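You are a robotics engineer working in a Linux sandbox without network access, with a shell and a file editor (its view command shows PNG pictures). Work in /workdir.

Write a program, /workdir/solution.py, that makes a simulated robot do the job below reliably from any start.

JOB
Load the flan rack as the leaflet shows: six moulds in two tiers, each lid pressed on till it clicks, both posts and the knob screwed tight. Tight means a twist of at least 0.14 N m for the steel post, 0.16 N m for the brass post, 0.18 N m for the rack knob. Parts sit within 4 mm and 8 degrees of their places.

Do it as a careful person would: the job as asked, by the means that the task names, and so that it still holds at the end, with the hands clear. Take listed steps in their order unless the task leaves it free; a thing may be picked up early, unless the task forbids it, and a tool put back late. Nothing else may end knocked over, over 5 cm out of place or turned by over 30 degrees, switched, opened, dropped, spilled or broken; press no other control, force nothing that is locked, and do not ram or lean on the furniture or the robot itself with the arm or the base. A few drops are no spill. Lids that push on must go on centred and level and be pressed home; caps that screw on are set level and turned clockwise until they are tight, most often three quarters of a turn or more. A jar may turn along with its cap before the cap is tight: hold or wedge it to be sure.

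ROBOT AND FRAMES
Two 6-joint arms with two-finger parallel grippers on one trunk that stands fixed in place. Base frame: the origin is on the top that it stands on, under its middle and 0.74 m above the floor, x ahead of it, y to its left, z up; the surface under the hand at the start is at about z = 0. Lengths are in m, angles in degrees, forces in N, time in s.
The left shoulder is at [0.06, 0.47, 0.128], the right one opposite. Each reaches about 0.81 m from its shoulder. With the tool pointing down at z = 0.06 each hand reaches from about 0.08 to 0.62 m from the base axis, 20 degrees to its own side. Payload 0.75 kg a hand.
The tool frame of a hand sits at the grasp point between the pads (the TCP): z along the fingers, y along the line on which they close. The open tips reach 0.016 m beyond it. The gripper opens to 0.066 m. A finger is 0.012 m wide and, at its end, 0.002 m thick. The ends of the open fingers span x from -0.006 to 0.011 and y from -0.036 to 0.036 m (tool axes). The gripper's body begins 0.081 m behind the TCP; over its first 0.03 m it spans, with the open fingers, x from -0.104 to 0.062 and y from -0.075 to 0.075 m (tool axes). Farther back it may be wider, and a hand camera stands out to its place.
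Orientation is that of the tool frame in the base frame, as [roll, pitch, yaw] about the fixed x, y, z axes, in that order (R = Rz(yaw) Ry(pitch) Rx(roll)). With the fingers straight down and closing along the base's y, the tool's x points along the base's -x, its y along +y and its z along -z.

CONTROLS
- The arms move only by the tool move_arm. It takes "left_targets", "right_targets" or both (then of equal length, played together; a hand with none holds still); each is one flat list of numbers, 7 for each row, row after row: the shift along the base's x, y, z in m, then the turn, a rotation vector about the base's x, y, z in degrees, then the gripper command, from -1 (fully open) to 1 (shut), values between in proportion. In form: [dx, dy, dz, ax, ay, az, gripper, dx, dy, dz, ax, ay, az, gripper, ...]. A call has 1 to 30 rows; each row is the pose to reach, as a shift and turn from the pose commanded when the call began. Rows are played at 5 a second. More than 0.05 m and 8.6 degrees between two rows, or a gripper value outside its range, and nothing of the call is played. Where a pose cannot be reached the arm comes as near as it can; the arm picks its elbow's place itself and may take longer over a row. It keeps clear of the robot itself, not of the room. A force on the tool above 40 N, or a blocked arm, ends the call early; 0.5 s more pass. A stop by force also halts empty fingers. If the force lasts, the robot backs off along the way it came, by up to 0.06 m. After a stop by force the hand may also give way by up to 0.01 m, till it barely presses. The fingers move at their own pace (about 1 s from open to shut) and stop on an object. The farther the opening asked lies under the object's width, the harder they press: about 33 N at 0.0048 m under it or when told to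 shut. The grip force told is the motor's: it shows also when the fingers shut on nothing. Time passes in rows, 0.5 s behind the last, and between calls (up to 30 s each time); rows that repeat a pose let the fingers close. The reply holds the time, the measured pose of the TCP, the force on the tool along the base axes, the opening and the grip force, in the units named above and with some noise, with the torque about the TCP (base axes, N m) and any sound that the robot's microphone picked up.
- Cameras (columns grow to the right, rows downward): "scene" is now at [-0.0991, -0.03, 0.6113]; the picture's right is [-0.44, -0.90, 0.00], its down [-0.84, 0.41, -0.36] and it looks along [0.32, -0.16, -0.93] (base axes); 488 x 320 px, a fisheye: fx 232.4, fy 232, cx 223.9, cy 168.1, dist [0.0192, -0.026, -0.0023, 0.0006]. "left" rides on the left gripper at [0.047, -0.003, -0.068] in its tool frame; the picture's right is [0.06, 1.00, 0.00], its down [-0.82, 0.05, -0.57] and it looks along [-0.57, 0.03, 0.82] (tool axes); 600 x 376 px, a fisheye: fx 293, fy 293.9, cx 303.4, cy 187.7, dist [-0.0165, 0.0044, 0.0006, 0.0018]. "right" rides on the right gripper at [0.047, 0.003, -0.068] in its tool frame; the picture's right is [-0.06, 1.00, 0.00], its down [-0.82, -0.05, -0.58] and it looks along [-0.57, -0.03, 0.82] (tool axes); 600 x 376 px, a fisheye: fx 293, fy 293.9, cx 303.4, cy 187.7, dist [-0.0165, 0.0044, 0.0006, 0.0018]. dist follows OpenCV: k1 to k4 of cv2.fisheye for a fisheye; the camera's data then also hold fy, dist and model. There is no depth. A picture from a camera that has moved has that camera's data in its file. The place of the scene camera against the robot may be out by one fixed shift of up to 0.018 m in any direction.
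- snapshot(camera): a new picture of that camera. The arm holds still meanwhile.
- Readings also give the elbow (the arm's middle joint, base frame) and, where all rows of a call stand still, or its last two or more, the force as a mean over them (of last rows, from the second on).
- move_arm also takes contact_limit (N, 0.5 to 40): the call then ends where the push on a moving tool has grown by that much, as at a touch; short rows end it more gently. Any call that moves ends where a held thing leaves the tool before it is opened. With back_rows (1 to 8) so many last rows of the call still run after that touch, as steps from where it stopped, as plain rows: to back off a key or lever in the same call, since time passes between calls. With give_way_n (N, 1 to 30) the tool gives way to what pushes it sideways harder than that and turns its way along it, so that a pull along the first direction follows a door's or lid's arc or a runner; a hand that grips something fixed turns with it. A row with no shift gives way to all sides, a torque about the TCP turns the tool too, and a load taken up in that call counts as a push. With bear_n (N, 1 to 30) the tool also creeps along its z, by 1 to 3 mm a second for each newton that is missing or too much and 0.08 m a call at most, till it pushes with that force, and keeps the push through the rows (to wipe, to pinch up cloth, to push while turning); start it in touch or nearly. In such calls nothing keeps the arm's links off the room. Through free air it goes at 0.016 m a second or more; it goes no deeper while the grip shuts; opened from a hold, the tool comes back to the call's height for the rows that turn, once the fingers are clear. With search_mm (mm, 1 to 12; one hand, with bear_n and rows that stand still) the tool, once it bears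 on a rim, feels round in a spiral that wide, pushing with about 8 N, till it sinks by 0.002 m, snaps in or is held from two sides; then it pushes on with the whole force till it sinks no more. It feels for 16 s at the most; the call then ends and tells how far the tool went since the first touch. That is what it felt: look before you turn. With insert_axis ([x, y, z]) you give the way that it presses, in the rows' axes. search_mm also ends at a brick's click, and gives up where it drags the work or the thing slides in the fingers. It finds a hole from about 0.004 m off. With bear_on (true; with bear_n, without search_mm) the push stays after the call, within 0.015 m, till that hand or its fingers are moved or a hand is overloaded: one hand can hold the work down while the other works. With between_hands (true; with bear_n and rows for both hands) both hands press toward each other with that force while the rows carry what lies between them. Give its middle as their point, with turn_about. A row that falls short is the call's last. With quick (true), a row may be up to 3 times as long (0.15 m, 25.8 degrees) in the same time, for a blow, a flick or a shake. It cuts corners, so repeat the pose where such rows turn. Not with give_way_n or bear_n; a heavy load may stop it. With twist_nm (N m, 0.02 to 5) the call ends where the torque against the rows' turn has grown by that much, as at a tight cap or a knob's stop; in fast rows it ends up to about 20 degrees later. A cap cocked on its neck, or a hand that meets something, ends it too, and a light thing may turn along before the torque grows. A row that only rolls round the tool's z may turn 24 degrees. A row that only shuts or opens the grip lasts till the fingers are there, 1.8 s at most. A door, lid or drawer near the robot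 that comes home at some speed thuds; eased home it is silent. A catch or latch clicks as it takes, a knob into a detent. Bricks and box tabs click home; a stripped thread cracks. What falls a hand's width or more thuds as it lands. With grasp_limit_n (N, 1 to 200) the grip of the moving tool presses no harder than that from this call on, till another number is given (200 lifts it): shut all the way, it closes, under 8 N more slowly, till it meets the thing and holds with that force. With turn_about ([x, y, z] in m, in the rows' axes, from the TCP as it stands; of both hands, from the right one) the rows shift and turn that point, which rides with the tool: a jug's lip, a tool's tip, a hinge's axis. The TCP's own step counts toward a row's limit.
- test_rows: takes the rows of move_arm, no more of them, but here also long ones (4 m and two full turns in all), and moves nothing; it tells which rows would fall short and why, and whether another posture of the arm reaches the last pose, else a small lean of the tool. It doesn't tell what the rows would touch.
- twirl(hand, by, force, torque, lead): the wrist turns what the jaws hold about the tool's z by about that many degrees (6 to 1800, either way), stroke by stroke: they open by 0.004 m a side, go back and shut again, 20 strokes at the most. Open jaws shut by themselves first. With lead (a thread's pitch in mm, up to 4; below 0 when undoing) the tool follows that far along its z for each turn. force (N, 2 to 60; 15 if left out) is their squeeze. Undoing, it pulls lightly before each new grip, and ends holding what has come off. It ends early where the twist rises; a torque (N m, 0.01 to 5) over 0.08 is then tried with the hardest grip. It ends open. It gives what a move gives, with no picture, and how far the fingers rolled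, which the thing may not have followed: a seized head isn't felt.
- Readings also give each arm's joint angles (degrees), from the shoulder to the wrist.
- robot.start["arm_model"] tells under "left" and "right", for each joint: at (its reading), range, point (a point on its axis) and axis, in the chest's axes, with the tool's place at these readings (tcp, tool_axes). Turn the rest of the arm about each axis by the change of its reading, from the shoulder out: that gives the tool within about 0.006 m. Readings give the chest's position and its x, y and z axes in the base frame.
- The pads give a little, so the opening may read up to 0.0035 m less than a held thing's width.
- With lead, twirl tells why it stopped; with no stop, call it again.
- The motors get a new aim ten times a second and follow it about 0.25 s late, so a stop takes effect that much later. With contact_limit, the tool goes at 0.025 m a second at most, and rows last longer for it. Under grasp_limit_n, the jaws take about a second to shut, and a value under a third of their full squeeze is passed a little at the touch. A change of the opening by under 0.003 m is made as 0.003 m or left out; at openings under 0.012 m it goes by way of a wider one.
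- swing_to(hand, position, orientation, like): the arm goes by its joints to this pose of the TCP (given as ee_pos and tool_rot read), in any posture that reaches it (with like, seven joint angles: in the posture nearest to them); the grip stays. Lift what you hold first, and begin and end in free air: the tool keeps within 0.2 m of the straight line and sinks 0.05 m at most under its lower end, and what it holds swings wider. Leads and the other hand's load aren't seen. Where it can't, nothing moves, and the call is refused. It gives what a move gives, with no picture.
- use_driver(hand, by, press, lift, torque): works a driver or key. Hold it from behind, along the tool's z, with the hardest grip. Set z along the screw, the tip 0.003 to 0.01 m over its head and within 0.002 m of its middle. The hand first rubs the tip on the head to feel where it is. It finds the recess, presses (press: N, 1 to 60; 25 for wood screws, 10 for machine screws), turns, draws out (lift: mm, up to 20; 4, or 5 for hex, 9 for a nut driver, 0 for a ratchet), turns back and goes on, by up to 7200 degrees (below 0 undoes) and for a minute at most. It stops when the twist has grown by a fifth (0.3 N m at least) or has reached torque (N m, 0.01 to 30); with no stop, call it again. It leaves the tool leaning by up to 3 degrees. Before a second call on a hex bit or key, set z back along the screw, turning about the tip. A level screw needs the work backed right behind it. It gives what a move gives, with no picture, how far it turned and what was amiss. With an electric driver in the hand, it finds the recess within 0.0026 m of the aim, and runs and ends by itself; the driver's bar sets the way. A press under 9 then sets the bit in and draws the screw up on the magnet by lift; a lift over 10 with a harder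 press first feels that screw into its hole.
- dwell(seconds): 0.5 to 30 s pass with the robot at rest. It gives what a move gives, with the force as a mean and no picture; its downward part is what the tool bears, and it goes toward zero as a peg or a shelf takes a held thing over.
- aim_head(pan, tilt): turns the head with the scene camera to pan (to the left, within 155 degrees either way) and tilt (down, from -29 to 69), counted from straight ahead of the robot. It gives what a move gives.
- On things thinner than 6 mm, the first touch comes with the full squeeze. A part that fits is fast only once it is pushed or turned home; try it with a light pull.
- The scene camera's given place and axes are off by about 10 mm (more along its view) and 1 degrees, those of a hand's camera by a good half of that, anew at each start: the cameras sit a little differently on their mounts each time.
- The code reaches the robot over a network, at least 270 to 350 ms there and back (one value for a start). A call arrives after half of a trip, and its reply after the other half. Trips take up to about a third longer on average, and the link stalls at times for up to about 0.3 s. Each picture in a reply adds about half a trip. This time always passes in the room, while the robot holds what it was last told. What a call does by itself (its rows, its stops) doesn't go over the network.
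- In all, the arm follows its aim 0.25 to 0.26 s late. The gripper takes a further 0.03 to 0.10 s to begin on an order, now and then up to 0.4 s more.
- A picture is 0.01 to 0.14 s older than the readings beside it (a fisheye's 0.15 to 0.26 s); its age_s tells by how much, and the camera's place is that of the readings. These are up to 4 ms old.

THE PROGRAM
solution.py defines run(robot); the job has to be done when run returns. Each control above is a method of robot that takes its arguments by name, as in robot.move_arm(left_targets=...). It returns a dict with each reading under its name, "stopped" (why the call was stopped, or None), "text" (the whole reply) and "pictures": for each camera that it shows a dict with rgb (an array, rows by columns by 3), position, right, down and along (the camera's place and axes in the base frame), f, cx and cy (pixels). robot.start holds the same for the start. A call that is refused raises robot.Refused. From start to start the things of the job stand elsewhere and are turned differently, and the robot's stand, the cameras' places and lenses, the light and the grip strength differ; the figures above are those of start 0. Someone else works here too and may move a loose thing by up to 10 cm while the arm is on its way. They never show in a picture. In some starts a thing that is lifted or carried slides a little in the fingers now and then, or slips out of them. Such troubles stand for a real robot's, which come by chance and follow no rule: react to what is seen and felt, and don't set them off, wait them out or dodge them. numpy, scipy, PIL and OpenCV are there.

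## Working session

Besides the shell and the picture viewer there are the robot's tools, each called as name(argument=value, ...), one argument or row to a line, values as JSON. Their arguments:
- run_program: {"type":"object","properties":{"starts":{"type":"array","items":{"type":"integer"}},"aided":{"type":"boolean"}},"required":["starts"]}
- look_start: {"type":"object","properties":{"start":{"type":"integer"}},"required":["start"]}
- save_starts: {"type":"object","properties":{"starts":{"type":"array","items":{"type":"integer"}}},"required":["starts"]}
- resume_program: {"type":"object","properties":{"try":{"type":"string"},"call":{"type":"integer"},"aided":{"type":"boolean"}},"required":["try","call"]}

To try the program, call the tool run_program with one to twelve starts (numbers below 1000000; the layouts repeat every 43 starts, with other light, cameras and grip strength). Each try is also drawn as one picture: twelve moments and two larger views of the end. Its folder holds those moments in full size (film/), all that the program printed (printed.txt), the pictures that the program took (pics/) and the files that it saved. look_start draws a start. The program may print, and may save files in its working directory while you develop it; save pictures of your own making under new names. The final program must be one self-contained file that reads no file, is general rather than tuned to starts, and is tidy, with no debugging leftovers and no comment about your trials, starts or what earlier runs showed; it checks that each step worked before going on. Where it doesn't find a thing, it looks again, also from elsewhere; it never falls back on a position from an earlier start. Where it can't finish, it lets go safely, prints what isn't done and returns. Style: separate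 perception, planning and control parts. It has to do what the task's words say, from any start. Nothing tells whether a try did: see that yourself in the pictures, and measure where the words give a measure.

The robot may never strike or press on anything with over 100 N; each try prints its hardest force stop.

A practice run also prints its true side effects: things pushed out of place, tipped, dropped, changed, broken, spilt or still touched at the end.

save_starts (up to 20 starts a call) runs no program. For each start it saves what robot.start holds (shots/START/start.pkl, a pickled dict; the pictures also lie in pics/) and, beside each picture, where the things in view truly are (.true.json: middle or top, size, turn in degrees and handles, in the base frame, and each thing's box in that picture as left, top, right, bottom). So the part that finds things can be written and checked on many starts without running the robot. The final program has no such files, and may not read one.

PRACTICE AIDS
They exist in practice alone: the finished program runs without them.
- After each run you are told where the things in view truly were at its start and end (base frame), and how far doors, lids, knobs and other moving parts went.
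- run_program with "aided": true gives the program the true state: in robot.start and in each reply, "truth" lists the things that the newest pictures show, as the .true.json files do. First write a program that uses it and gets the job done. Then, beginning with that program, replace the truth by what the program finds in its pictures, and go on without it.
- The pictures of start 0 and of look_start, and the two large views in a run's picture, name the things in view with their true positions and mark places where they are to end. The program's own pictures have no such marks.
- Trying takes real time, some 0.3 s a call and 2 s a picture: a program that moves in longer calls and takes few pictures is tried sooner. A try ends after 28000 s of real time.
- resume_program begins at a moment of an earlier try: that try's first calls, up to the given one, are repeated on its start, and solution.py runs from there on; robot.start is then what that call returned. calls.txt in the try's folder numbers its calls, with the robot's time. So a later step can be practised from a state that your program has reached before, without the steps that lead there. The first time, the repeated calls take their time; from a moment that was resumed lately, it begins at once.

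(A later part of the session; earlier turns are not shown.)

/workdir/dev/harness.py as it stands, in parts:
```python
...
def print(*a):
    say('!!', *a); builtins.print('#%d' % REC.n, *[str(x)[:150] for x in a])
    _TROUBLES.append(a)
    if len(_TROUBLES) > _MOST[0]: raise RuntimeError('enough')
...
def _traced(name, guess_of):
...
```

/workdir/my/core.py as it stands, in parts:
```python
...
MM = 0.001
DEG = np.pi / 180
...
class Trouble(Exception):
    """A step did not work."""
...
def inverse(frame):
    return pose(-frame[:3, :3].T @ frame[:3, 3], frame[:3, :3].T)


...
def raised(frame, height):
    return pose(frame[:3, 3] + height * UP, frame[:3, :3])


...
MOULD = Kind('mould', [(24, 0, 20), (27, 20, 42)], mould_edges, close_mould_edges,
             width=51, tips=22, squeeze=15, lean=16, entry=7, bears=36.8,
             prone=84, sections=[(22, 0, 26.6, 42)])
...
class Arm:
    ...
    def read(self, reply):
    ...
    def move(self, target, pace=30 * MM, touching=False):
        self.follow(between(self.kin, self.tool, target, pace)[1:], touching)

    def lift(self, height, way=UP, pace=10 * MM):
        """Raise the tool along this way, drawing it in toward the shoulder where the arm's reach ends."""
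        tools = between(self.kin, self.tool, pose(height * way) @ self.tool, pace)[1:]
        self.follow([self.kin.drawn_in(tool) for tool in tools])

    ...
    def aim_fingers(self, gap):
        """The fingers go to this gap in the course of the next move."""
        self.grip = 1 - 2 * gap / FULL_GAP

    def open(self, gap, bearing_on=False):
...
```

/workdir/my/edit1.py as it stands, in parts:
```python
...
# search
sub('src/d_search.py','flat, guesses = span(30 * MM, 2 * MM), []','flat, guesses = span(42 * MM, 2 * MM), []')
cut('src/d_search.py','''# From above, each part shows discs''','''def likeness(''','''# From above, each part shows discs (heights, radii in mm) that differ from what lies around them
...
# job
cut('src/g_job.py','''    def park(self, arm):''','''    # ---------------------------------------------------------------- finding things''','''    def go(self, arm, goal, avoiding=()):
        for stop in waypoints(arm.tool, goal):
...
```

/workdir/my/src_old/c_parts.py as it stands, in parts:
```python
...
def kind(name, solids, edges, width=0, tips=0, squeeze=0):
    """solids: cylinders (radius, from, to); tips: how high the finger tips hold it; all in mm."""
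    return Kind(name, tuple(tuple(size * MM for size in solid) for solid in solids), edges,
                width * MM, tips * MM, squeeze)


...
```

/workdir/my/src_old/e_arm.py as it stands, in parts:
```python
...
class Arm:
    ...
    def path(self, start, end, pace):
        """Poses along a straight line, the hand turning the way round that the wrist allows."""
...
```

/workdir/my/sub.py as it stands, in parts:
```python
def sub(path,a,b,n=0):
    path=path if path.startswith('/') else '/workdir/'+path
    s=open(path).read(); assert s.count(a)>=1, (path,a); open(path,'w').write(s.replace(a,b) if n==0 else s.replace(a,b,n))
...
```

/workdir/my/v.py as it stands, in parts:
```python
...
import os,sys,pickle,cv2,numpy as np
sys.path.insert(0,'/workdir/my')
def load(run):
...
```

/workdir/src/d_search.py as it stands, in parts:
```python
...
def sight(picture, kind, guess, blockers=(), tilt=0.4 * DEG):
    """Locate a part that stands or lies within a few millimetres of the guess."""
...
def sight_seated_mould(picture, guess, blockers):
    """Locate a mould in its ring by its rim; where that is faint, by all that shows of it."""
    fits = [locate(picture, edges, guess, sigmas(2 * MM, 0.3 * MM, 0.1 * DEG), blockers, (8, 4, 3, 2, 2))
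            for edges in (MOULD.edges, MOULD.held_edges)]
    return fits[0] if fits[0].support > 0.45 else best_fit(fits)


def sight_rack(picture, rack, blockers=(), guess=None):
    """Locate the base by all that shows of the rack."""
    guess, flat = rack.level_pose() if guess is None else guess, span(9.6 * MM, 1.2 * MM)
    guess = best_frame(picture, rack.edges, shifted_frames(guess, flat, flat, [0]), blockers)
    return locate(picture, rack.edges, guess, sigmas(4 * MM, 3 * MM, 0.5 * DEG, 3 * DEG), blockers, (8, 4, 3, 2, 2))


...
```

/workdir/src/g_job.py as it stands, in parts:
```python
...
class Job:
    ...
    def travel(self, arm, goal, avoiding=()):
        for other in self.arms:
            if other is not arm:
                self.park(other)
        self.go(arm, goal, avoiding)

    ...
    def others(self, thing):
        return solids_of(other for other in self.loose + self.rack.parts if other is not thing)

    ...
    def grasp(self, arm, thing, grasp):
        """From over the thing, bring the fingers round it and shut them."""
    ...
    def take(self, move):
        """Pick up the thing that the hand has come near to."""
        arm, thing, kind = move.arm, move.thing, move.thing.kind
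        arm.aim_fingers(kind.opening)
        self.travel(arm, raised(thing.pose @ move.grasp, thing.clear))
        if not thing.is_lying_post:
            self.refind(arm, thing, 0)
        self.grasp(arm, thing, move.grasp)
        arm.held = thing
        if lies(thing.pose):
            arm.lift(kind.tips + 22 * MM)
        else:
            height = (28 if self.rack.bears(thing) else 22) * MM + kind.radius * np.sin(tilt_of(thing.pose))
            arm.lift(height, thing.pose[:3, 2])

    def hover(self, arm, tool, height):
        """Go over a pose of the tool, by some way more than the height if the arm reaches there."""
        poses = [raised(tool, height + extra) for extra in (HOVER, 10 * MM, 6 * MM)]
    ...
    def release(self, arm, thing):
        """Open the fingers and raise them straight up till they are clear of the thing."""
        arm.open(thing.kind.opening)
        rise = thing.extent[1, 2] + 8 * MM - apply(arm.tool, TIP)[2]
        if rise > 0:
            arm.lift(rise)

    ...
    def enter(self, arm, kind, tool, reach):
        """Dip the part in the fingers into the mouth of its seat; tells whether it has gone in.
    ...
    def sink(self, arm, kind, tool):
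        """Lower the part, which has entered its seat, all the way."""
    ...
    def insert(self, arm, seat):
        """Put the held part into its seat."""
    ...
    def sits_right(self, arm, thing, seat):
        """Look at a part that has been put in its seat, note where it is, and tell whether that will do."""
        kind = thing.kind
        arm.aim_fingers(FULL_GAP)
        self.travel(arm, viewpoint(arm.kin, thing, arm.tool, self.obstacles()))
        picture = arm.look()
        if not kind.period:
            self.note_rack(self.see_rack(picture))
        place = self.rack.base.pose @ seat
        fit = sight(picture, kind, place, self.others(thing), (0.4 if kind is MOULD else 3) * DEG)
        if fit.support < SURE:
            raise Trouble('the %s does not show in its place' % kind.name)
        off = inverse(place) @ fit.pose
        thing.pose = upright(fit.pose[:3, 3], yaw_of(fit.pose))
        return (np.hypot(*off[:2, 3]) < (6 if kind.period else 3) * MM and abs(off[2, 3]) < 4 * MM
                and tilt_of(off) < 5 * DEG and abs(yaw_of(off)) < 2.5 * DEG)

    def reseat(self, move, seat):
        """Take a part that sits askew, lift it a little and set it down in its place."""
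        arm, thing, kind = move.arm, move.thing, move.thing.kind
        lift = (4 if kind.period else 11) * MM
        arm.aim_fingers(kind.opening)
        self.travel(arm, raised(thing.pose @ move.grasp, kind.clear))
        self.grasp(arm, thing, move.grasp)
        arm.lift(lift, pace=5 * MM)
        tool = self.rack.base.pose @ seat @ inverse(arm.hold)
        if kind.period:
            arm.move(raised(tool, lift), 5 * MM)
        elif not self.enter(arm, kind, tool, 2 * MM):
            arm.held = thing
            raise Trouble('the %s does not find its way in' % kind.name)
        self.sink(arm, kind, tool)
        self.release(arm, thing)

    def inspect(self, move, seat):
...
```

```bash
cd /workdir && cat my/build.sh && cat dev/harness.py && ls my dev && ls
```

```text
# usage: build.sh [RUN CALL | final]
cd /workdir; cat src/[a-g]_*.py > my/core.py
if [ "$1" = final ]; then cp my/core.py solution.py
else ( cat my/core.py; if [ -n "$1" ]; then echo "RESUME = ('$1', $2)"; else echo "RESUME = None"; fi; cat dev/harness.py ) > solution.py; fi
python -c "import ast;ast.parse(open('solution.py').read())"


# ---- dev harness ----
import pickle, traceback, os, time, re, builtins
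LOGF = TRACE = None
def _load(run):
    out = []
    with open('/workdir/runs/%s/log.pkl' % run, 'rb') as f:
        while True:
            try: x = pickle.load(f)
            except Exception: break
            out.append(x)
    files = sorted((f for f in os.listdir('/workdir/runs/%s/pics' % run) if f.endswith('.png') and not f.startswith('000')), key=lambda f: int(f.split('_')[0]))
    shots = [p for x in out if x['kind'] == 'call' for p in ((x.get('r') or {}).get('pictures') or {}).values() if 'path' not in p]
    for p, f in zip(shots[::-1], files[::-1]): p['path'] = '/workdir/runs/%s/pics/%s' % (run, f)
    return out
def _unpack(r):
    if not r.get('pictures'): return r
    return dict(r, pictures={k: p if 'rgb' in p else dict(p, rgb=cv2.imread(p['path'])[..., ::-1]) for k, p in r['pictures'].items()})
def note(kind, **kw):
    if kind == 'call' and kw.get('r') and kw['r'].get('pictures'):
        kw['r'] = dict(kw['r'], pictures={k: {a: b for a, b in p.items() if a != 'rgb'} for k, p in kw['r']['pictures'].items()})
    if LOGF: pickle.dump(dict(kind=kind, **kw), LOGF); LOGF.flush()
def say(*a):
    if TRACE:
        builtins.print('#%d' % REC.n, *['%.2f' % x if isinstance(x, (float, np.floating)) else x for x in a], file=TRACE, flush=True)
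def print(*a):
    say('!!', *a); builtins.print('#%d' % REC.n, *[str(x)[:150] for x in a])
    _TROUBLES.append(a)
    if len(_TROUBLES) > _MOST[0]: raise RuntimeError('enough')
_TROUBLES, _MOST = [], [9]
_PLAIN = re.compile(r"^(t|(left|right)_[a-z_ ]+|chest \w+|head pan, tilt|(left|right) joints allow.*?):")
class Recorder:
    def __init__(s, robot, past=(), start=None):
        s.robot, s.past, s.n, s.truth, s.t = robot, list(past), 0, [], 0
        s.start = start or robot.start
        s.Refused = getattr(robot, 'Refused', Exception)
        note('start', r=s.start, n=0)
    def __getattr__(s, name):
        def call(**kw):
            s.n += 1
            if s.past:
                l = s.past.pop(0)
                assert l['name'] == name, ('replay differs', s.n, l['name'], name)
                if l.get('refused'):
                    note('call', name=name, kw=kw, refused=l['refused'], n=s.n); raise s.Refused(l['refused'])
                r = _unpack(l['r'])
            else:
                try: r = getattr(s.robot, name)(**kw)
                except s.Refused as e:
                    note('call', name=name, kw=kw, refused=str(e), n=s.n); say('   REFUSED', name, str(e)[:300]); raise
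            ex = [l for l in r['text'].split('\n') if l.strip() and not _PLAIN.match(l) and 'stops so far' not in l] if name != 'snapshot' else []
            if ex: say('     >', name, ' | '.join(ex)[:400])
            note('call', name=name, kw=kw, r=r, n=s.n); s.last = r; s.t = r.get('t', s.t)
            if r.get('truth'): s.truth = r['truth']
            return r
        return call
_fit_edges, _LASTFIT = fit_edges, [None]
def fit_edges(picture, model, guess, sigma, reaches, covered=None):
    f = _fit_edges(picture, model, guess, sigma, reaches, covered); _LASTFIT[0] = (model, covered, f); return f
def _traced(name, guess_of):
    inner = globals()[name]
    def outer(picture, *a, **kw):
        f = inner(picture, *a, **kw); model, covered, _ = _LASTFIT[0]
        P = np.vstack([apply(f.pose, e.points) for e in model(apply(inverse(f.pose), picture.pose[:3, 3]))])
        if covered: P = P[~covered(P)]
        label, guess = guess_of(*a, **kw); d = step_between(guess, f.pose)
        note('fit', n=REC.n, name=name + ' ' + label, fit=tuple(f), guess=guess, cam=picture.pose.copy(), shot=getattr(picture, 'shot', None), pixels=picture.project(P).astype(np.float32), hand=(picture.camera, picture.joints, picture.gap), tool=getattr(picture, 'tool', None), blockers=[x for x in list(a) + list(kw.values()) if isinstance(x, list)], parts=[(t.kind.name, t.pose.copy()) for t in JOB[0].rack.parts])
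        say('    ', name, label, 'shot', getattr(picture, 'shot', None), 'sup', f.support, f.matches, 'd', d[:3] / MM, d[3:] / DEG)
        return f
    globals()[name] = outer
_traced('sight', lambda kind, guess, *a, **k: (kind.name, guess))
_traced('search_fallen', lambda kind, place, *a: (kind.name, upright(place)))
_traced('sight_held', lambda kind, tool, hold: (kind.name, tool @ hold))
_traced('sight_rack', lambda rack, *a, **k: ('rack', rack.base.pose))
def _after(cls, name, fn, before=None):
    inner = getattr(cls, name)
    def outer(self, *a, **kw):
        if before: before(self, *a, **kw)
        r = inner(self, *a, **kw)
        if fn: fn(self, r, *a, **kw)
        return r
    setattr(cls, name, outer)
_TRUE = {'mould': 'flan mould', 'lid': 'mould lid', 'shelf': 'rack shelf', 'cover': 'rack cover', 'steel post': 'steel post', 'base': 'flan rack base'}
def _true(thing):
    T = [t for t in REC.truth if t['name'] == _TRUE.get(thing.kind.name)]
    return min(T, key=lambda t: np.linalg.norm(np.r_[t['centre'][:2], t['foot_top_z'][0]] - thing.position), default=None)
def _true_text(job, thing):
    t, b = _true(thing), _true(job.rack.base)
    if not t: return ''
    s = 'true %s z %.1f tilt %s yaw %s' % (np.array(t['centre'][:2]) / MM, t['foot_top_z'][0] / MM, t['tilt'], t['yaw'])
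    if b and job.rack.bears(thing):
        d = np.array(t['centre'][:2]) - b['centre'][:2]
        s += ' r %.1f ang %.1f dyaw %.1f base %s %s' % (np.hypot(*d) / MM, wrap(np.arctan2(d[1], d[0]) - (b['yaw'] + 30) * DEG, 120 * DEG) / DEG, wrap((t['yaw'] - b['yaw']) * DEG, thing.kind.period or 7) / DEG, np.array(b['centre'][:2]) / MM, b['yaw'])
    return s
def _move_text(m): return '%s %s at %s lean %.0f yaw %.0f cost %.0f' % (m.arm.side, m.thing.kind.name, m.thing.position / MM, tilt_of(-m.grasp) / DEG, tool_yaw(m.thing.pose @ m.grasp) / DEG, m.cost)
JOB = []
_after(Job, 'work', None, JOB.append)
_after(Arm, 'look', lambda s, p: (setattr(p, 'shot', REC.n), setattr(p, 'tool', s.tool)))
def _settled(s, r, target, point=TIP, way=UP, **k):
    d = apply(s.tool, point) - apply(target, point)
    say('     settle n', REC.n - s.__dict__.pop('_n0'), (d - way * d[2])[:2] / MM, 'z', d[2] / MM, 'tilt', step_between(target, s.tool)[3:5] / DEG, 'elbow %.0f' % (s.q[2] / DEG))
    s._dip = (target, way)
def _dipped(s, r, point, rise, short):
    target, way = s._dip; d = apply(s.tool, point) - apply(target, point)
    say('     dip', rise / MM, (d - way * d[2])[:2] / MM, 'z', d[2] / MM, 'n', REC.n - s.__dict__.pop('_n1'), 'bias', s.bias[1] / DEG)
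_after(Arm, 'settle', _settled, lambda s, *a, **k: setattr(s, '_n0', REC.n))
_after(Arm, 'dip', _dipped, lambda s, *a, **k: setattr(s, '_n1', REC.n))
_after(Arm, 'shut', lambda s, r, *a: say('     shut gap', s.gap / MM, 'N', s.squeeze))
_after(Arm, 'roll', lambda s, r, angle: say('       roll %.0f twist' % (angle / DEG), s.twist, 'F', np.array(REC.last[s.side + '_contact_force'])))
_after(Arm, 'press', lambda s, r, force: say('     press', force, 'moved', rot(-s.kin.azimuth(s.tool[:3, 3]) * UP) @ (apply(s.tool, TIP) - s.__dict__.pop('_p0')) / MM, 'lean %.0f' % (tilt_of(-s.tool) / DEG), _rel(s, LID)), lambda s, force: setattr(s, '_p0', apply(s.tool, TIP)))
class _P(pickle.Pickler):
    def persistent_id(s, o): return ('kind', o.name) if isinstance(o, Kind) else ('robot', 0) if isinstance(o, Recorder) else None
class _U(pickle.Unpickler):
    def persistent_load(s, i): return REC if i[0] == 'robot' else next(k for k in list(STOCK) + [BASE] if k.name == i[1])
def _plain(job):
    things = job.loose + (job.rack.parts if job.rack else [])
    return dict(things=[t.__dict__ for t in things], nloose=len(job.loose), level=job.rack.level, ground=job.ground.__dict__, slack=job.slack and job.slack.side,
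                rest={k: v for k, v in job.__dict__.items() if k not in ('arms', 'rack', 'ground', 'slack', 'loose', 'missed')},
                arms=[{k: v for k, v in a.__dict__.items() if k not in ('kin', 'held', 'robot')} for a in job.arms])
def _restore(job, d):
    things = [Thing(t['kind'], t['pose']) for t in d['things']]
    for t, x in zip(things, d['things']): t.__dict__.update(x)
    job.loose, parts = things[:d['nloose']], things[d['nloose']:]
    job.rack = Rack(parts[0]); job.rack.parts, job.rack.level = parts, d['level']
    job.ground = Ground.__new__(Ground); job.ground.__dict__.update(d['ground']); job.__dict__.update(d['rest'])
    for a, x in zip(job.arms, d['arms']): a.__dict__.update(x)
    job.slack = next((a for a in job.arms if a.side == d['slack']), None)
def _step(s):
    say('=== t %.0f cpu %.0f' % (REC.t, time.process_time()), s.undone()[0], len(s.undone()))
    if s.rack:
        import gzip
        with gzip.open('state_%d.pkl' % REC.n, 'wb') as f: _P(f).dump(_plain(s))
_after(Job, 'step', None, _step)
_after(Job, 'preview', lambda s, r, move, seat: say('  preview seat shift', step_between(seat, s.rack.seat(move.thing.kind))[:3] / MM))
_after(Job, 'sink', lambda s, r, arm, kind, tool: say('  lowered', step_between(tool, arm.tool)[:3] / MM, arm.sounds, _rel(arm, kind)))
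_after(Job, 'on_stud', lambda s, r, arm, seat: say('  on stud', r, (inverse(s.rack.base.pose @ seat) @ arm.tool @ arm.hold)[:3, 3] / MM, _true_text(s, Thing(arm.held.kind, arm.tool @ arm.hold))))
_after(Arm, 'swivel', lambda s, r, p, a: say('  swivel', a / DEG, 'foot moved', (apply(s.tool, p) - s.__dict__.pop('_f0')) / MM), lambda s, p, a: setattr(s, '_f0', apply(s.tool, p)))
_after(Job, 'press_home', lambda s, r, arm: say('  pressed', _rel(arm, LID)))
_after(Arm, 'wind', lambda s, r, *a, **k: say('   wound', np.array(r) * 100, 'idle', np.mean(s.idle_twists)))
def _rel(arm, kind):
    if kind is not LID: return str()
    p = apply(arm.tool, TIP); near = lambda name: min([t for t in REC.truth if t['name'] == name], key=lambda t: np.hypot(*(np.array(t['centre']) - p)[:2]) + abs(t['foot_top_z'][1] - p[2]), default=None)
    a, b = near('mould lid'), near('flan mould')
    return 'lid-mould %s z %.0f tilt %s/%s' % ((np.array(a['centre']) - b['centre'])[:2] / MM, (a['foot_top_z'][0] - b['foot_top_z'][0]) / MM, a['tilt'], b['tilt']) if a and b else str()
_after(Job, 'choose', lambda s, r, kind, target: say('  choose', _move_text(r[0]), 'spot', None if r[1] is None else r[1][:2, 3] / MM, 'seat', target[:3, 3] / MM))
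_after(Job, 'take', lambda s, r, m: say('  took', _move_text(m), _true_text(s, m.thing)))
_after(Job, 'release', None, lambda s, arm, thing: say('  release: foot', (arm.tool @ arm.hold)[:3, 3] / MM, 'tilt %.1f' % (tilt_of(arm.tool @ arm.hold) / DEG), 'q', arm.q / DEG, _true_text(s, thing)))
_after(Job, 'lay_down', lambda s, r, arm: say('  laid down', [(t['name'], t['tilt']) for t in REC.truth if t['tilt'] > 5]))
_plan_laying = plan_laying
def plan_laying(arm, *a):
    r = _plan_laying(arm, *a); say('  laying', 'home' if r is arm.held.home else 'ELSEWHERE', r[:3, 3] / MM, 'tilt %.0f' % (tilt_of(r) / DEG)); return r
_after(Job, 'refind', lambda s, r, arm, thing, w: tilt_of(thing.pose) > DEG and say('  refound', thing.extent[0] / MM, 'axis', thing.pose[:3, 2] * 100, 'q', arm.q / DEG, _true_text(s, thing)))
_search_lying_post = search_lying_post
def search_lying_post(pictures, kind, grid, *a):
    f = _search_lying_post(pictures, kind, grid, *a); t = _true(Thing(kind, f.pose))
    say('     lying', kind.name, 'pics', len(pictures), 'sup', f.support, 'mid', apply(f.pose, kind.height / 2 * UP) / MM, 'axis', f.pose[:3, 2] * 100, t and (np.array(t['centre']) / MM, t['tilt'], t['yaw']))
    return f
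_after(Job, 'inspect', lambda s, r, move, seat: say('  placed', _true_text(s, move.thing)))
_after(Job, 'regrip', lambda s, r, arm, thing, h, sq: say('   regrip h', r / MM, 'N', sq, _true_text(s, thing), '| plate', _true_text(s, [p for p in s.rack.parts if p.kind.period][-1])))
_after(Job, 'note_stock', lambda s, r, p: (say('  stock', '; '.join('%s %s' % (t.kind.name, (t.position / MM).round()) for t in s.loose), 'base', s.rack.base.position / MM, yaw_of(s.rack.base.pose) / DEG, 'offsets', *[a.offsets / DEG for a in s.arms]), note('stock', n=REC.n, ground=s.ground.__dict__, loose=[(t.kind.name, t.pose) for t in s.loose])))
np.set_printoptions(precision=1, suppress=True, linewidth=200, sign=' ')
_job = run
def run(robot):
    global REC, LOGF, TRACE
    cv2.setNumThreads(1)
    LOGF, TRACE = open('log.pkl', 'wb'), open('trace.txt', 'w')
    start = None
    if RESUME:
        start = pickle.load(open('/workdir/runs/%s/log.pkl' % RESUME[0], 'rb'))['r']
    REC = Recorder(robot, (), start)
    if RESUME:
        import gzip
        REC.n = RESUME[1]; init = Job.__init__
        def resumed(job, robot):
            init(job, robot); _restore(job, _U(gzip.open('/workdir/runs/%s/state_%d.pkl' % RESUME)).load())
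        Job.__init__ = resumed
    try: _job(REC)
    except Exception: say(traceback.format_exc()); builtins.print(traceback.format_exc()[-600:])
    finally:
        say('end t %.0f cpu %.0f' % (REC.t, time.process_time())); LOGF.close(); TRACE.close()
dev:
drop2.py
drop3.py
drop_test.py
e1.py
e2.py
e3.py
e4.py
e5.py
e_fine.py
exp_more.py
exp_twist.py
harness.py
kin.py
load_test.py
press_test.py
press_test2.py
tmp_parts.py
vis.py
x0.py

my:
a.png
a.txt
aims.py
b.png
b.txt
b1.py
b2.py
b3.py
b4.py
b5.py
b6.py
b7.py
b8.py
b9.py
bar.py
bar2.py
bar3.py
basefit.py
bench.py
bend.py
build.sh
c1.txt
c2.txt
cal.py
calib.py
cog.py
core.py
core_old.py
cover.py
cp.py
dims.py
dims2.py
dips.py
dipt.py
draw.py
drops.py
dry.py
dry_clear.py
edit1.py
elb.py
err.py
errfit.py
ev.py
fallen.py
falses.py
fb.py
fine.py
fing.py
fits.py
fr.py
fric.py
fric2.py
fscore.py
glare.py
j.py
knobdims.py
knobside.py
kp.py
lag.py
lids.py
looks.py
ly.py
lying_index.py
mc_right.py
mk.sh
mkpress.py
mont.png
mont.py
mounts.pkl
mounts.py
mv.py
near.py
noise.py
plates.py
plates2.py
poses.pkl
postdims.py
postdims2.py
pr.py
presses.py
prev.py
probe.py
prop.py
prop2.py
prop3.py
raw.py
rel.py
replay.py
rest.py
right.py
right2.py
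s0.png
s1.png
sa.txt
sc.py
scores.py
shelf.py
show.py
simwind.py
snaps.py
snaps2.py
spots.py
src_010
src_011
src_013
src_017
src_018
src_020
src_022
src_025
src_029
src_old
st.py
startposes.py
steel.py
stiff.py
stock.pkl
stock.py
stock2.py
stock_test.py
stood.py
sub.py
surv.py
sv.py
t.sh
t1.py
t2.py
t3.py
t4.py
t5.py
t6.py
t7.py
t8.py
tight.py
tr.py
trunk.py
turnchk.py
tw.py
v.py
views_test.py
yawlog.py
yaws.py
z.py
dev
my
pics
runs
shots
solution.py
src
src_ctx14
start0
```

```bash
cd /workdir && ls runs | tail -60 | tr '\n' ' '; cat > my/insp.py <<'E'
import re,glob,sys,numpy as np
R={}
for f in sorted(glob.glob('/workdir/runs/0[2-9]*/trace.txt')):
    run=f.split('/')[-2]
    if int(run[:3])<int(sys.argv[1]): continue
    L=open(f).read().split('\n'); rel=False
    for l in L:
        if 'release: foot' in l: rel=True
        if '===' in l or 'laid down' in l or '!!' in l: rel=False
        m=re.match(r'#(\d+)\s+sight (mould|lid|shelf|cover) shot \S+ sup (\S+) (\d+) d \[(.*?)\] \[(.*?)\]',l)
        if m and rel:
            d=np.array(m[5].split(),float); a=np.array(m[6].split(),float)
            R.setdefault(m[2],[]).append((np.hypot(*d[:2]),d[2],np.hypot(*a[:2]),a[2],float(m[3]),run,m[1])); rel=False
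for k,v in R.items():
    A=np.array([x[:5] for x in v]); print(k,len(v))
    for i,n in enumerate(['xy','z','tilt','yaw','sup']): print('  ',n,np.percentile(A[:,i],[0,1,5,50,95,99,100]).round(2))
    for x in sorted(v,reverse=True)[:6]: print('     ',np.round(x[:5],2),x[5:])
E
python my/insp.py 24
```

```text
017_start1 017_start2 017_start3 017_start4 017_start6 017_start8 018_start7 018_start8 018_start9 019_start10 019_start11 020_start11 020_start12 021_start10 021_start13 021_start14 021_start4 021_start8 021_start9 022_start10 022_start15 022_start17 022_start18 022_start19 022_start4 023_start17 024_start17 025_start43 025_start48 025_start50 025_start54 025_start59 025_start61 026_start8 027_start8 028_start8 029_start44 029_start45 029_start46 029_start49 029_start52 029_start55 030_start49 031_start49 032_start44 033_start44 034_start46 035_start47 035_start56 035_start58 035_start62 036_start100 036_start104 036_start90 036_start95 037_start131 037_start134 037_start138 037_start147 038_start134 mould 109
   xy [0.   0.1  0.2  0.78 1.57 3.32 3.72]
   z [-0.9  -0.2  -0.16  0.8   1.76  1.9   2.  ]
   tilt [0.   0.   0.   0.14 0.32 0.41 0.42]
   yaw [0. 0. 0. 0. 0. 0. 0.]
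   sup [0.47 0.49 0.56 0.72 0.82 0.92 0.93]
      [ 3.72  1.6   0.1  -0.    0.56] ('037_start131', '94')
      [ 3.41  1.6   0.14 -0.    0.61] ('037_start131', '254')
      [ 2.2   1.4   0.1  -0.    0.61] ('036_start95', '142')
      [ 1.71  1.5   0.   -0.    0.72] ('029_start44', '150')
      [1.58 1.5  0.14 0.   0.76] ('035_start47', '151')
      [ 1.58  0.3   0.22 -0.    0.65] ('036_start95', '89')
lid 105
   xy [0.1  0.14 0.24 0.98 1.72 2.13 2.24]
   z [-2.8  -2.8  -2.2  -1.    0.06  0.58  1.5 ]
   tilt [0.   0.   0.15 0.71 1.4  1.53 1.9 ]
   yaw [ 0.  0.  0.  0. -0.  0.  0.]
   sup [0.57 0.59 0.67 0.75 0.88 0.92 0.92]
      [ 2.24 -1.    1.26 -0.    0.57] ('029_start45', '205')
      [ 2.14 -2.7   0.45  0.    0.71] ('025_start43', '264')
      [ 1.91 -1.    1.5   0.    0.77] ('025_start48', '718')
      [ 1.8  -1.7   0.67  0.    0.9 ] ('025_start54', '223')
      [ 1.79 -1.2   1.13 -0.    0.62] ('025_start48', '686')
      [ 1.72 -1.6   0.5  -0.    0.84] ('025_start59', '245')
shelf 20
   xy [0.45 0.46 0.53 1.01 1.62 1.7  1.73]
   z [-0.3  -0.3  -0.3   0.75  1.51  1.66  1.7 ]
   tilt [0.   0.   0.   0.14 0.3  0.35 0.36]
   yaw [-7.3  -7.28 -7.2  -0.1   7.7   7.7   7.7 ]
   sup [0.76 0.76 0.76 0.83 0.87 0.9  0.91]
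      [1.73 1.3  0.1  7.7  0.84] ('036_start90', '873')
      [1.61 1.4  0.22 0.2  0.8 ] ('025_start59', '465')
      [ 1.57  1.7   0.   -0.1   0.76] ('034_start46', '824')
      [ 1.5   0.    0.2  -0.2   0.78] ('029_start44', '433')
      [ 1.33  0.4   0.1  -0.1   0.85] ('025_start61', '416')
      [ 1.2  0.4  0.1 -0.3  0.8] ('029_start52', '494')
cover 12
   xy [0.45 0.46 0.51 1.22 1.88 2.02 2.06]
   z [-2.2  -2.19 -2.14 -1.45 -1.06 -1.01 -1.  ]
   tilt [0.   0.02 0.11 0.36 0.59 0.61 0.61]
   yaw [-1.6  -1.55 -1.33 -0.25  0.74  0.79  0.8 ]
   sup [0.68 0.68 0.69 0.72 0.76 0.77 0.77]
      [ 2.06 -2.1   0.2   0.4   0.69] ('025_start50', '836')
      [ 1.73 -1.4   0.36 -0.5   0.72] ('029_start52', '907')
      [ 1.66 -1.5   0.5   0.6   0.77] ('029_start55', '1041')
      [ 1.61 -1.5   0.22 -1.6   0.71] ('025_start59', '845')
      [ 1.49 -2.2   0.41  0.2   0.68] ('025_start43', '876')
      [ 1.43 -1.3   0.42 -1.1   0.71] ('034_start46', '1237')
```

```bash
cd /workdir && rm -rf src_ctx15 && cp -r src src_ctx15 && cat my/sub.py && cat > /tmp/e.py <<'E'
import sys; sys.path.insert(0,'/workdir/my')
from sub import *
sub('src/d_search.py','''def sight_rack(picture, rack, blockers=(), guess=None):''','''def sight_placed(picture, kind, place, blockers):
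    """Locate a part that has been put in its place. That a mould stands too high is believed only if it shows clearly."""
    if kind is not MOULD:
        return sight(picture, kind, place, blockers, 3 * DEG)
    free, seated = sight(picture, kind, place, blockers), sight_seated_mould(picture, place, blockers)
    return free if free.support > seated.support + 0.1 else seated


def sight_rack(picture, rack, blockers=(), guess=None):''')
sub('src/g_job.py','''        fit = sight(picture, kind, place, self.others(thing), (0.4 if kind is MOULD else 3) * DEG)
''','''        fit = sight_placed(picture, kind, place, self.others(thing))
''')
sub('src/g_job.py','''(6 if kind.period else 3) * MM and abs(off[2, 3]) < 4 * MM''','''(6 if kind.period else 4) * MM and abs(off[2, 3]) < 4 * MM''')
sub('src/g_job.py','''        lift = (4 if kind.period else 11) * MM
        arm.aim_fingers(kind.opening)
        self.travel(arm, raised(thing.pose @ move.grasp, kind.clear))
        self.grasp(arm, thing, move.grasp)
        arm.lift(lift, pace=5 * MM)
        tool = self.rack.base.pose @ seat @ inverse(arm.hold)
        if kind.period:
            arm.move(raised(tool, lift), 5 * MM)
        elif not self.enter(arm, kind, tool, 2 * MM):
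            arm.held = thing
            raise Trouble('the %s does not find its way in' % kind.name)
        self.sink(arm, kind, tool)
        self.release(arm, thing)
''','''        arm.aim_fingers(kind.opening)
        self.travel(arm, raised(thing.pose @ move.grasp, kind.clear))
        self.grasp(arm, thing, move.grasp)
        if kind.period:
            tool = self.rack.base.pose @ seat @ inverse(arm.hold)
            arm.lift(4 * MM, pace=5 * MM)
            arm.move(raised(tool, 4 * MM), 5 * MM)
            self.sink(arm, kind, tool)
        else:
            arm.held = thing
            arm.lift(MOULD.entry + 6 * MM, pace=5 * MM)
            self.insert(arm, seat)
        self.release(arm, thing)
''')
sub('dev/harness.py',"""_traced('search_fallen',""","""_traced('sight_seated_mould', lambda guess, *a: ('seated', guess))
_traced('search_fallen',""")
E
python /tmp/e.py && cat src/e_plan.py
```

```text
def sub(path,a,b,n=0):
    path=path if path.startswith('/') else '/workdir/'+path
    s=open(path).read(); assert s.count(a)>=1, (path,a); open(path,'w').write(s.replace(a,b) if n==0 else s.replace(a,b,n))
def cut(path,a,b,new):
    path=path if path.startswith('/') else '/workdir/'+path
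    s=open(path).read(); i=s.index(a); open(path,'w').write(s[:i]+new+s[s.index(b,i):])


# ======================================================================================
# Planning
# ======================================================================================
# Obstacles are upright cylinders, one to a row: x, y, radius, top, and how much they count.
# A Move is the way in which one arm takes a thing to a target: grasp is the tool's pose in the
# thing's frame, and turn is by how much the thing ends turned against the target's frame.
Move = namedtuple('Move', 'cost arm thing grasp turn')
COMFORT = 13 * MM
HOVER = 14 * MM
STAGING_COST = 45
TRUNK = np.array([[0, 0, TRUNK_RADIUS, 0.185, 1]])


def part_obstacles(things):
    return np.reshape([[x, y, radius, z + radius * np.sin(tilt_of(frame)), 1]
                       for frame, radius, low, high in solids_of(things)
                       for x, y, z in apply(frame, np.linspace(high * UP, low * UP, 5 if lies(frame) else 1))], (-1, 5))


def ground_obstacles(ground):
    """Foreign things are of unknown height: they are taken to rise steeply from their outline."""
    depth, places = depth_in(ground.foreign)[::8, ::8], TABLE.points[::8, ::8]
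    keep = (depth > 6 * MM) & (depth < 0.16) & (flat_distance(places.T, (0, 0)).T > TRUNK_RADIUS + 40 * MM)
    rows = np.ones(keep.sum())
    return np.vstack([TRUNK, np.c_[places[keep][:, :2], 9 * MM * rows, np.maximum(1.75 * depth[keep], 0.11), 0.1 * rows]])


def hand_points(gap):
    """Points round the wrist, and on the underside of the fingers, the gripper's body, its outrigger and its camera."""
    points = [40 * MM * heading(np.arange(8) * 45 * DEG) - height * UP for height in (0.13, 0.17, 0.21)]
    for side in (1, -1):
        front, back, outer_back, outer_front = finger_corners(gap, side, np.arange(0, 97, 8) * MM)
        points += [front, back, *np.linspace(outer_back, outer_front, 4)]
    for first, last, half, z in ((-40, 40, 75, -81), (-110, -50, 35, -95), (34, 64, 17, -62)):
        xs, ys = np.linspace(first, last, (last - first) // 14 + 2), np.linspace(-half, half, half // 7 + 2)
        points.append(np.array(list(product(xs, ys, [z]))) * MM)
    return np.vstack(points)


def load_points(kind, hold):
    return apply(hold, np.vstack([radius * heading(np.arange(0, 2 * np.pi, 12 * MM / max(radius, 15 * MM))) + end * UP
                                  for radius, *ends in kind.solids for end in ends]))


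def spacings(tools, points, obstacles, margin):
    """For each pose, point and nearby obstacle: how far beside and how far above it the point is."""
    at = (points @ tools[:, :3, :3].transpose(0, 2, 1) + tools[:, None, :3, 3]).astype(np.float32)
    away = np.linalg.norm(tools[:, None, :2, 3] - obstacles[:, :2], axis=2).min(0) - obstacles[:, 2]
    widest = np.linalg.norm(at[..., :2] - tools[:, None, :2, 3], axis=2).max()
    near = obstacles[(away < widest + margin) & (obstacles[:, 3] + margin > at[..., 2].min())].astype(np.float32)
    beside = np.hypot(at[..., 0, None] - near[:, 0], at[..., 1, None] - near[:, 1]) - near[:, 2]
    return beside, at[..., 2, None] - near[:, 3], near[:, 4]


def lift_needed(tools, points, obstacles, margin):
    beside, above, _ = spacings(tools, points, obstacles, margin + 5 * MM)
    return np.where(beside < margin, margin + 5 * MM - above, 0).max((1, 2), initial=0)


def pose_costs(kin, tools, points, obstacles, rise):
    """How awkward it is to work at each pose: crowded, stretched or twisted; infinite if out of reach or blocked."""
    spare = kin.longest - np.maximum(kin.stretch(tools), kin.stretch(pose(rise * UP) @ tools))
    rolls = np.abs([kin.roll(tool) for tool in tools])
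    wrists = (tools @ kin.wrist)[:, :2] - kin.shoulder[:2]
    nearest = np.clip(-wrists @ kin.shoulder[:2] / (wrists ** 2).sum(1), 0, 1)[:, None] * wrists + kin.shoulder[:2]
    usable = (spare > 2 * MM) & (rolls < 150 * DEG) & (np.linalg.norm(nearest, axis=1) > TRUNK_RADIUS + 50 * MM)
    strains = np.maximum(np.abs(kin.bends(tools) - 68 * DEG) - 36 * DEG, 0)
    costs = 0.1 * (np.maximum(22 * MM - spare, 0) / MM) ** 2 + (rolls / (30 * DEG)) ** 2 + (strains / (2 * DEG)) ** 2
    usable &= strains < 16 * DEG
    costs[~usable] = np.inf
    if usable.any():
        beside, above, weights = spacings(tools[usable], points, obstacles, COMFORT)
        room = np.maximum(beside, above).min(1)
        blocked = (room[:, weights == 1] < -2 * MM).any(1)
        costs[usable] += np.where(blocked, np.inf, (np.maximum(COMFORT - room, 0) / MM) ** 2 @ weights)
    return costs


def shunning_costs(tools, failed):
    """What it costs that each pose is much like some that have failed; infinite if it is like many."""
    failed = np.reshape(failed, (-1, 4, 4))
    near = np.linalg.norm(tools[:, None, :3, 3] - failed[:, :3, 3], axis=2) < 20 * MM
    alike = np.einsum('aij,bij->ab', tools[:, :3, :3], failed[:, :3, :3]) > 1 + 2 * np.cos(25 * DEG)
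    count = (near & alike).sum(1)
    return np.where(count < 5, 200 * count, np.inf)


def grasp_of(kind, yaw, lean):
    """The tool's pose in the part's frame. What is to be screwed is taken on the wrist's axis."""
    rotation, tip = tool_rotation(yaw, lean), TIP * [not kind.twist, 1, 1]
    return pose((kind.tips + 6 * MM * abs(np.sin(lean))) * UP - rotation @ tip, rotation)


def plan_lying(arm, thing, target, obstacles):
    """Take a lying thing. To stand it up, the hand leans one way when it takes it and the other way at the end."""
    kind, moves = thing.kind, []
    points, pads = hand_points(kind.opening), TIP - 0.22 * kind.width * UP
    if lies(target):
        turns, leans = [0], product((0, np.pi), (0, 14, -14))
    else:
        turns, leans = np.arange(36) * 10 * DEG, ((0, -32), (np.pi, 40))
    for (yaw, lean), aside in product(leans, (0, 16, -16)):
        rotation = tool_rotation(yaw + aside * DEG, kind.prone * np.cos(yaw) + lean * DEG)
        grasp = pose((kind.tips + 7 * MM) * UP - rotation @ pads, rotation)
        take, puts = (thing.pose @ grasp)[None], np.array([turned(target, turn) @ grasp for turn in turns])
        costs = (pose_costs(arm.kin, take, points, obstacles, kind.tips + 22 * MM)
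                 + shunning_costs(take, arm.shunned) + abs(lean) / 4 + 3 * abs(aside))
        if np.isfinite(costs[0]):
            costs = costs + pose_costs(arm.kin, puts, points, obstacles, kind.clear)
            moves.append(Move(costs.min(), arm, thing, grasp, turns[costs.argmin()]))
    return cheapest(move for move in moves if np.isfinite(move.cost))


def plan_turning(arm, thing, spot, obstacles):
    """Ways to lay a lying thing on the spot so that it points another way; the cost includes standing it up then."""
    for frame in fallen_poses(thing.kind, spot[:3, 3])[::9]:
        second = plan_lying(arm, Thing(thing.kind, frame), spot, obstacles)
        first = second and plan_lying(arm, thing, frame, obstacles)
        if first:
            yield first._replace(cost=first.cost + second.cost + STAGING_COST), frame


def plan_move(arm, thing, target, obstacles, into_seat):
    """The least awkward way for this arm to take the thing to the target; None if there is none.

    The shelf's hub has 24 flats. Taken by two corners, it would turn in the fingers.
    """
    if lies(thing.pose):
        return plan_lying(arm, thing, target, obstacles)
    kind = thing.kind
    yaws = (np.arange(7.5, 360, 15) if kind is SHELF else np.arange(0, 360, 10)) * DEG
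    points, alike = hand_points(kind.opening), max(round(kind.period / (yaws[1] - yaws[0])), 1)
    rise = max(kind.clear, kind.entry + 6 * MM if into_seat else 0)
    most = 0 if into_seat and kind.twist else kind.lean
    best = None
    for lean in sorted(span(most, 4 * DEG), key=abs):
        extra = abs(lean) / DEG * (3 if lean > 0 else 4)
        if lean < -16.1 * DEG or (best and extra >= best.cost):
            continue
        grasps = np.array([grasp_of(kind, yaw, lean) for yaw in yaws])
        take, put = (pose_costs(arm.kin, frame @ grasps, points, obstacles, height).reshape(-1, alike)
                     for frame, height in ((thing.pose, kind.clear + 15 * MM), (target, rise)))
        take += shunning_costs(thing.pose @ grasps, arm.shunned).reshape(-1, alike)
        costs = take.min(0) + put.min(0) + extra
        k = costs.argmin()
        if costs[k] < (best.cost if best else np.inf):
            taken, laid = take[:, k].argmin() * alike + k, put[:, k].argmin() * alike + k
            best = Move(costs[k], arm, thing, grasps[taken], yaws[laid] - yaws[taken])
    return best


def plan_laying(arm, spots, obstacles):
    """Where the arm can put down what it holds: at the thing's home, else upright on a spot, else on its side."""
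    thing, kind, points = arm.held, arm.held.kind, hand_points(arm.held.kind.opening)
    standing = [turned(spot, turn) for spot in spots for turn in np.arange(36) * 10 * DEG]
    lying = [frame for spot in spots if kind.prone for frame in fallen_poses(kind, spot[:3, 3])[::3]]
    for places in filter(None, ([thing.home], standing, lying)):
        tools = np.array(places) @ inverse(arm.hold)
        costs = pose_costs(arm.kin, tools, points, obstacles, 14 * MM)
        costs[(points @ tools[:, 2, :3].T + tools[:, 2, 3]).min(0) < -4 * MM] = np.inf
        if np.isfinite(costs.min()):
            return places[costs.argmin()]
    return thing.home


def cheapest(moves):
    return min(filter(None, moves), key=lambda move: move.cost, default=None)


def free_spots(ground, things, size, centres, within):
    """Some roomy places on the bare table for a part of this radius, within this distance of all the centres if may be."""
    inside = depth_in(ground.wood & (TABLE.points[..., 0] > 0))
    room = inside + 20 * MM
    for x, y, radius, top, _ in np.vstack([TRUNK, part_obstacles(things)]):
        room = np.minimum(room, TABLE.distances((x, y)) - radius - min(top, 0.15) / 4)
    too_far = np.max([np.maximum(TABLE.distances(centre) - within, 0) for centre in centres], axis=0)
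    usable = (inside > size + 8 * MM) & (room > size + 5 * MM)
    return [upright(spot) for spot in peaks(usable * (1 + np.minimum(room, 0.075) - too_far), TABLE, 30 * MM, 6, 0)]


def viewpoint(kin, thing, tool, obstacles):
    """A pose from which the camera sees the thing well, turned like the given one if it can be."""
    kind, azimuth = thing.kind, kin.azimuth(thing.position)
    ahead = TIP + [-0.25 * kind.radius, 0, max(35 * MM, 1.25 * kind.radius)]
    for rotation in [tool[:3, :3]] + [tool_rotation(azimuth, lean * DEG) for lean in range(0, 50, 8)]:
        view = pose(thing.extent[1] - rotation @ ahead, rotation)
        view = raised(view, lift_needed(view[None], hand_points(FULL_GAP), obstacles, 6 * MM)[0])
        if kin.stretch(view) < kin.longest - 3 * MM and abs(kin.roll(view)) < 160 * DEG:
            return view
    raise Trouble('there is no place from which to see the %s' % kind.name)


def between(kin, start, end, pace, bulge=0.0, split=1):
    """Poses one row apart from start to end, easing off at the end; split divides each row.

    The hand turns the way round that the wrist allows; bulge bends the way to the left.
    """
    turn = kin.roll(end) - kin.roll(start) + wrap(kin.azimuth(end @ kin.wrist) - kin.azimuth(start @ kin.wrist))
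    shift = end[:3, 3] - start[:3, 3]
    rest = rotvec(rot(-turn * UP) @ end[:3, :3] @ start[:3, :3].T)
    side = np.cross(UP, shift) / (np.hypot(*shift[:2]) + 1e-9)
    count = int(np.ceil(max(np.hypot(np.linalg.norm(shift), np.pi * bulge) / pace,
                            np.hypot(turn / 6.5, np.linalg.norm(rest) / 5) / DEG, 1e-3)))
    parts = np.r_[np.arange(count), [count - 0.4, count - 0.1] if count > 1 else [], count] / count
    parts = np.interp(np.arange((len(parts) - 1) * split + 1) / split, np.arange(len(parts)), parts)
    return np.array([pose(start[:3, 3] + part * shift + bulge * np.sin(np.pi * part) * side,
                          rot(part * turn * UP) @ rot(part * rest) @ start[:3, :3]) for part in parts])


def route(kin, start, goal, points, obstacles, pace=28 * MM):
    """Poses that lead up, over or round the obstacles as low as may be, and down to the goal."""
    bulges = (0, 0.05, -0.05, 0.1, -0.1, 0.15, -0.15) if flat_distance(start[:3, 3], goal[:3, 3]) > 0.06 else (0,)
    for margin in (15 * MM, 9 * MM, 4 * MM, MM):
        best, best_cost = None, np.inf
        for bulge in bulges:
            if 2 * abs(bulge) > best_cost:
                break
            fine = between(kin, start, goal, pace, bulge, split=3)
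            lifts = lift_needed(fine, points, obstacles, margin)
            tools, rows = fine[::3], np.arange(len(fine[::3]))
            needs = tools[:, 2, 3] + maximum_filter1d(lifts, 5)[::3]
            heights = (needs - pace * np.abs(rows[:, None] - rows)).max(1)
            heights = np.minimum(np.maximum.accumulate(heights), np.maximum.accumulate(heights[::-1])[::-1])
            cost = 2 * abs(bulge) + 4 * (heights.max() - tools[:, 2, 3].max())
            tools[:, 2, 3] = heights
            if cost < best_cost and kin.stretch(tools).max() < kin.longest:
                best, best_cost = tools, cost
        if best is not None:
            return [*between(kin, start, best[0], pace)[1:], *best[1:], *between(kin, best[-1], goal, pace)[1:]]
    raise Trouble('there is no way past the things on the table')


def waypoints(start, goal):
    """A hand that is to turn first comes near upright, and leans far over only once it has arrived."""
    if np.linalg.norm(step_between(start, goal)[3:]) < 20 * DEG:
        return [goal]
    return [pose(tool[:3, 3], tool_rotation(tool_yaw(tool), -0.35 * np.arcsin(tool[2, 0])))
            for tool in (start, goal) if tilt_of(-tool) > 36 * DEG] + [goal]


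def overview_poses(kin, variant):
    """Poses from which a hand's camera sees its half of the table; each variant has others."""
    side = np.sign(kin.shoulder[1])
    ahead, outward, turn = [(0, 0, 0), (0.025, 0.02, -8), (-0.01, -0.02, 8)][variant % 3]
    return [pose([x + ahead, side * (y + outward), 0.25], tool_rotation(side * (yaw + turn) * DEG, lean * DEG))
            for x, y, yaw, lean in ((0.33, 0.4, 0, 0), (0.42, 0.3, 0, 8), (0.35, 0.1, 0, 10), (0.25, 0.09, 0, 0),
                                    (0.28, 0.25, 0, 0), (0.17, 0.17, 0, -8), (0.13, 0.23, -165, -4),
                                    (0.11, 0.31, 0, -12), (0.2, 0.42, 0, 0))]


def calibration_poses(kin, place):
    rotations = [tool_rotation(kin.azimuth(place) + yaw * DEG, lean * DEG)
                 for yaw, lean in ((0, 8), (70, 0), (0, -10), (-70, 0), (0, 20))]
    return [pose(place + BASE_TOP * UP - rotation @ [-25 * MM, 0, 0.13], rotation) for rotation in rotations]


def views_round(kin, place, obstacles):
    """Those of the calibration poses over a place that the arm can take up, raised clear of the obstacles."""
    tools, points = np.array(calibration_poses(kin, place)), hand_points(FULL_GAP)
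    tools[:, 2, 3] += lift_needed(tools, points, obstacles, 10 * MM)
    return tools[np.isfinite(pose_costs(kin, tools, points, obstacles, 0))]


def park_pose(kin):
    return pose([0.22, 0.37 * np.sign(kin.shoulder[1]), 0.24], tool_rotation(0))
```

```bash
cd /workdir && sh my/build.sh && grep -n "^RESUME\|_MOST = " solution.py && timeout 500 python my/dry.py 0 2>&1 | tail -5; df -h /workdir | tail -1
```

```text
2439:RESUME = None
2470:_TROUBLES, _MOST = [], [9]
0 cpu 14 t 839 moL*0/0 moR0/0 moL0/0 moL12/40 liR0/76 liR0/76 liR0/76 stL*0/0 stR0/38 shL12/48 brR0/0 moL*0/0 moR0/1 moL0/4 moL*0/0 moR0/0 liR0/76 liR0/79 liR0/87 coR0/5 knR0/0
/dev/vda        252G  2.7G   79G   4% /
```

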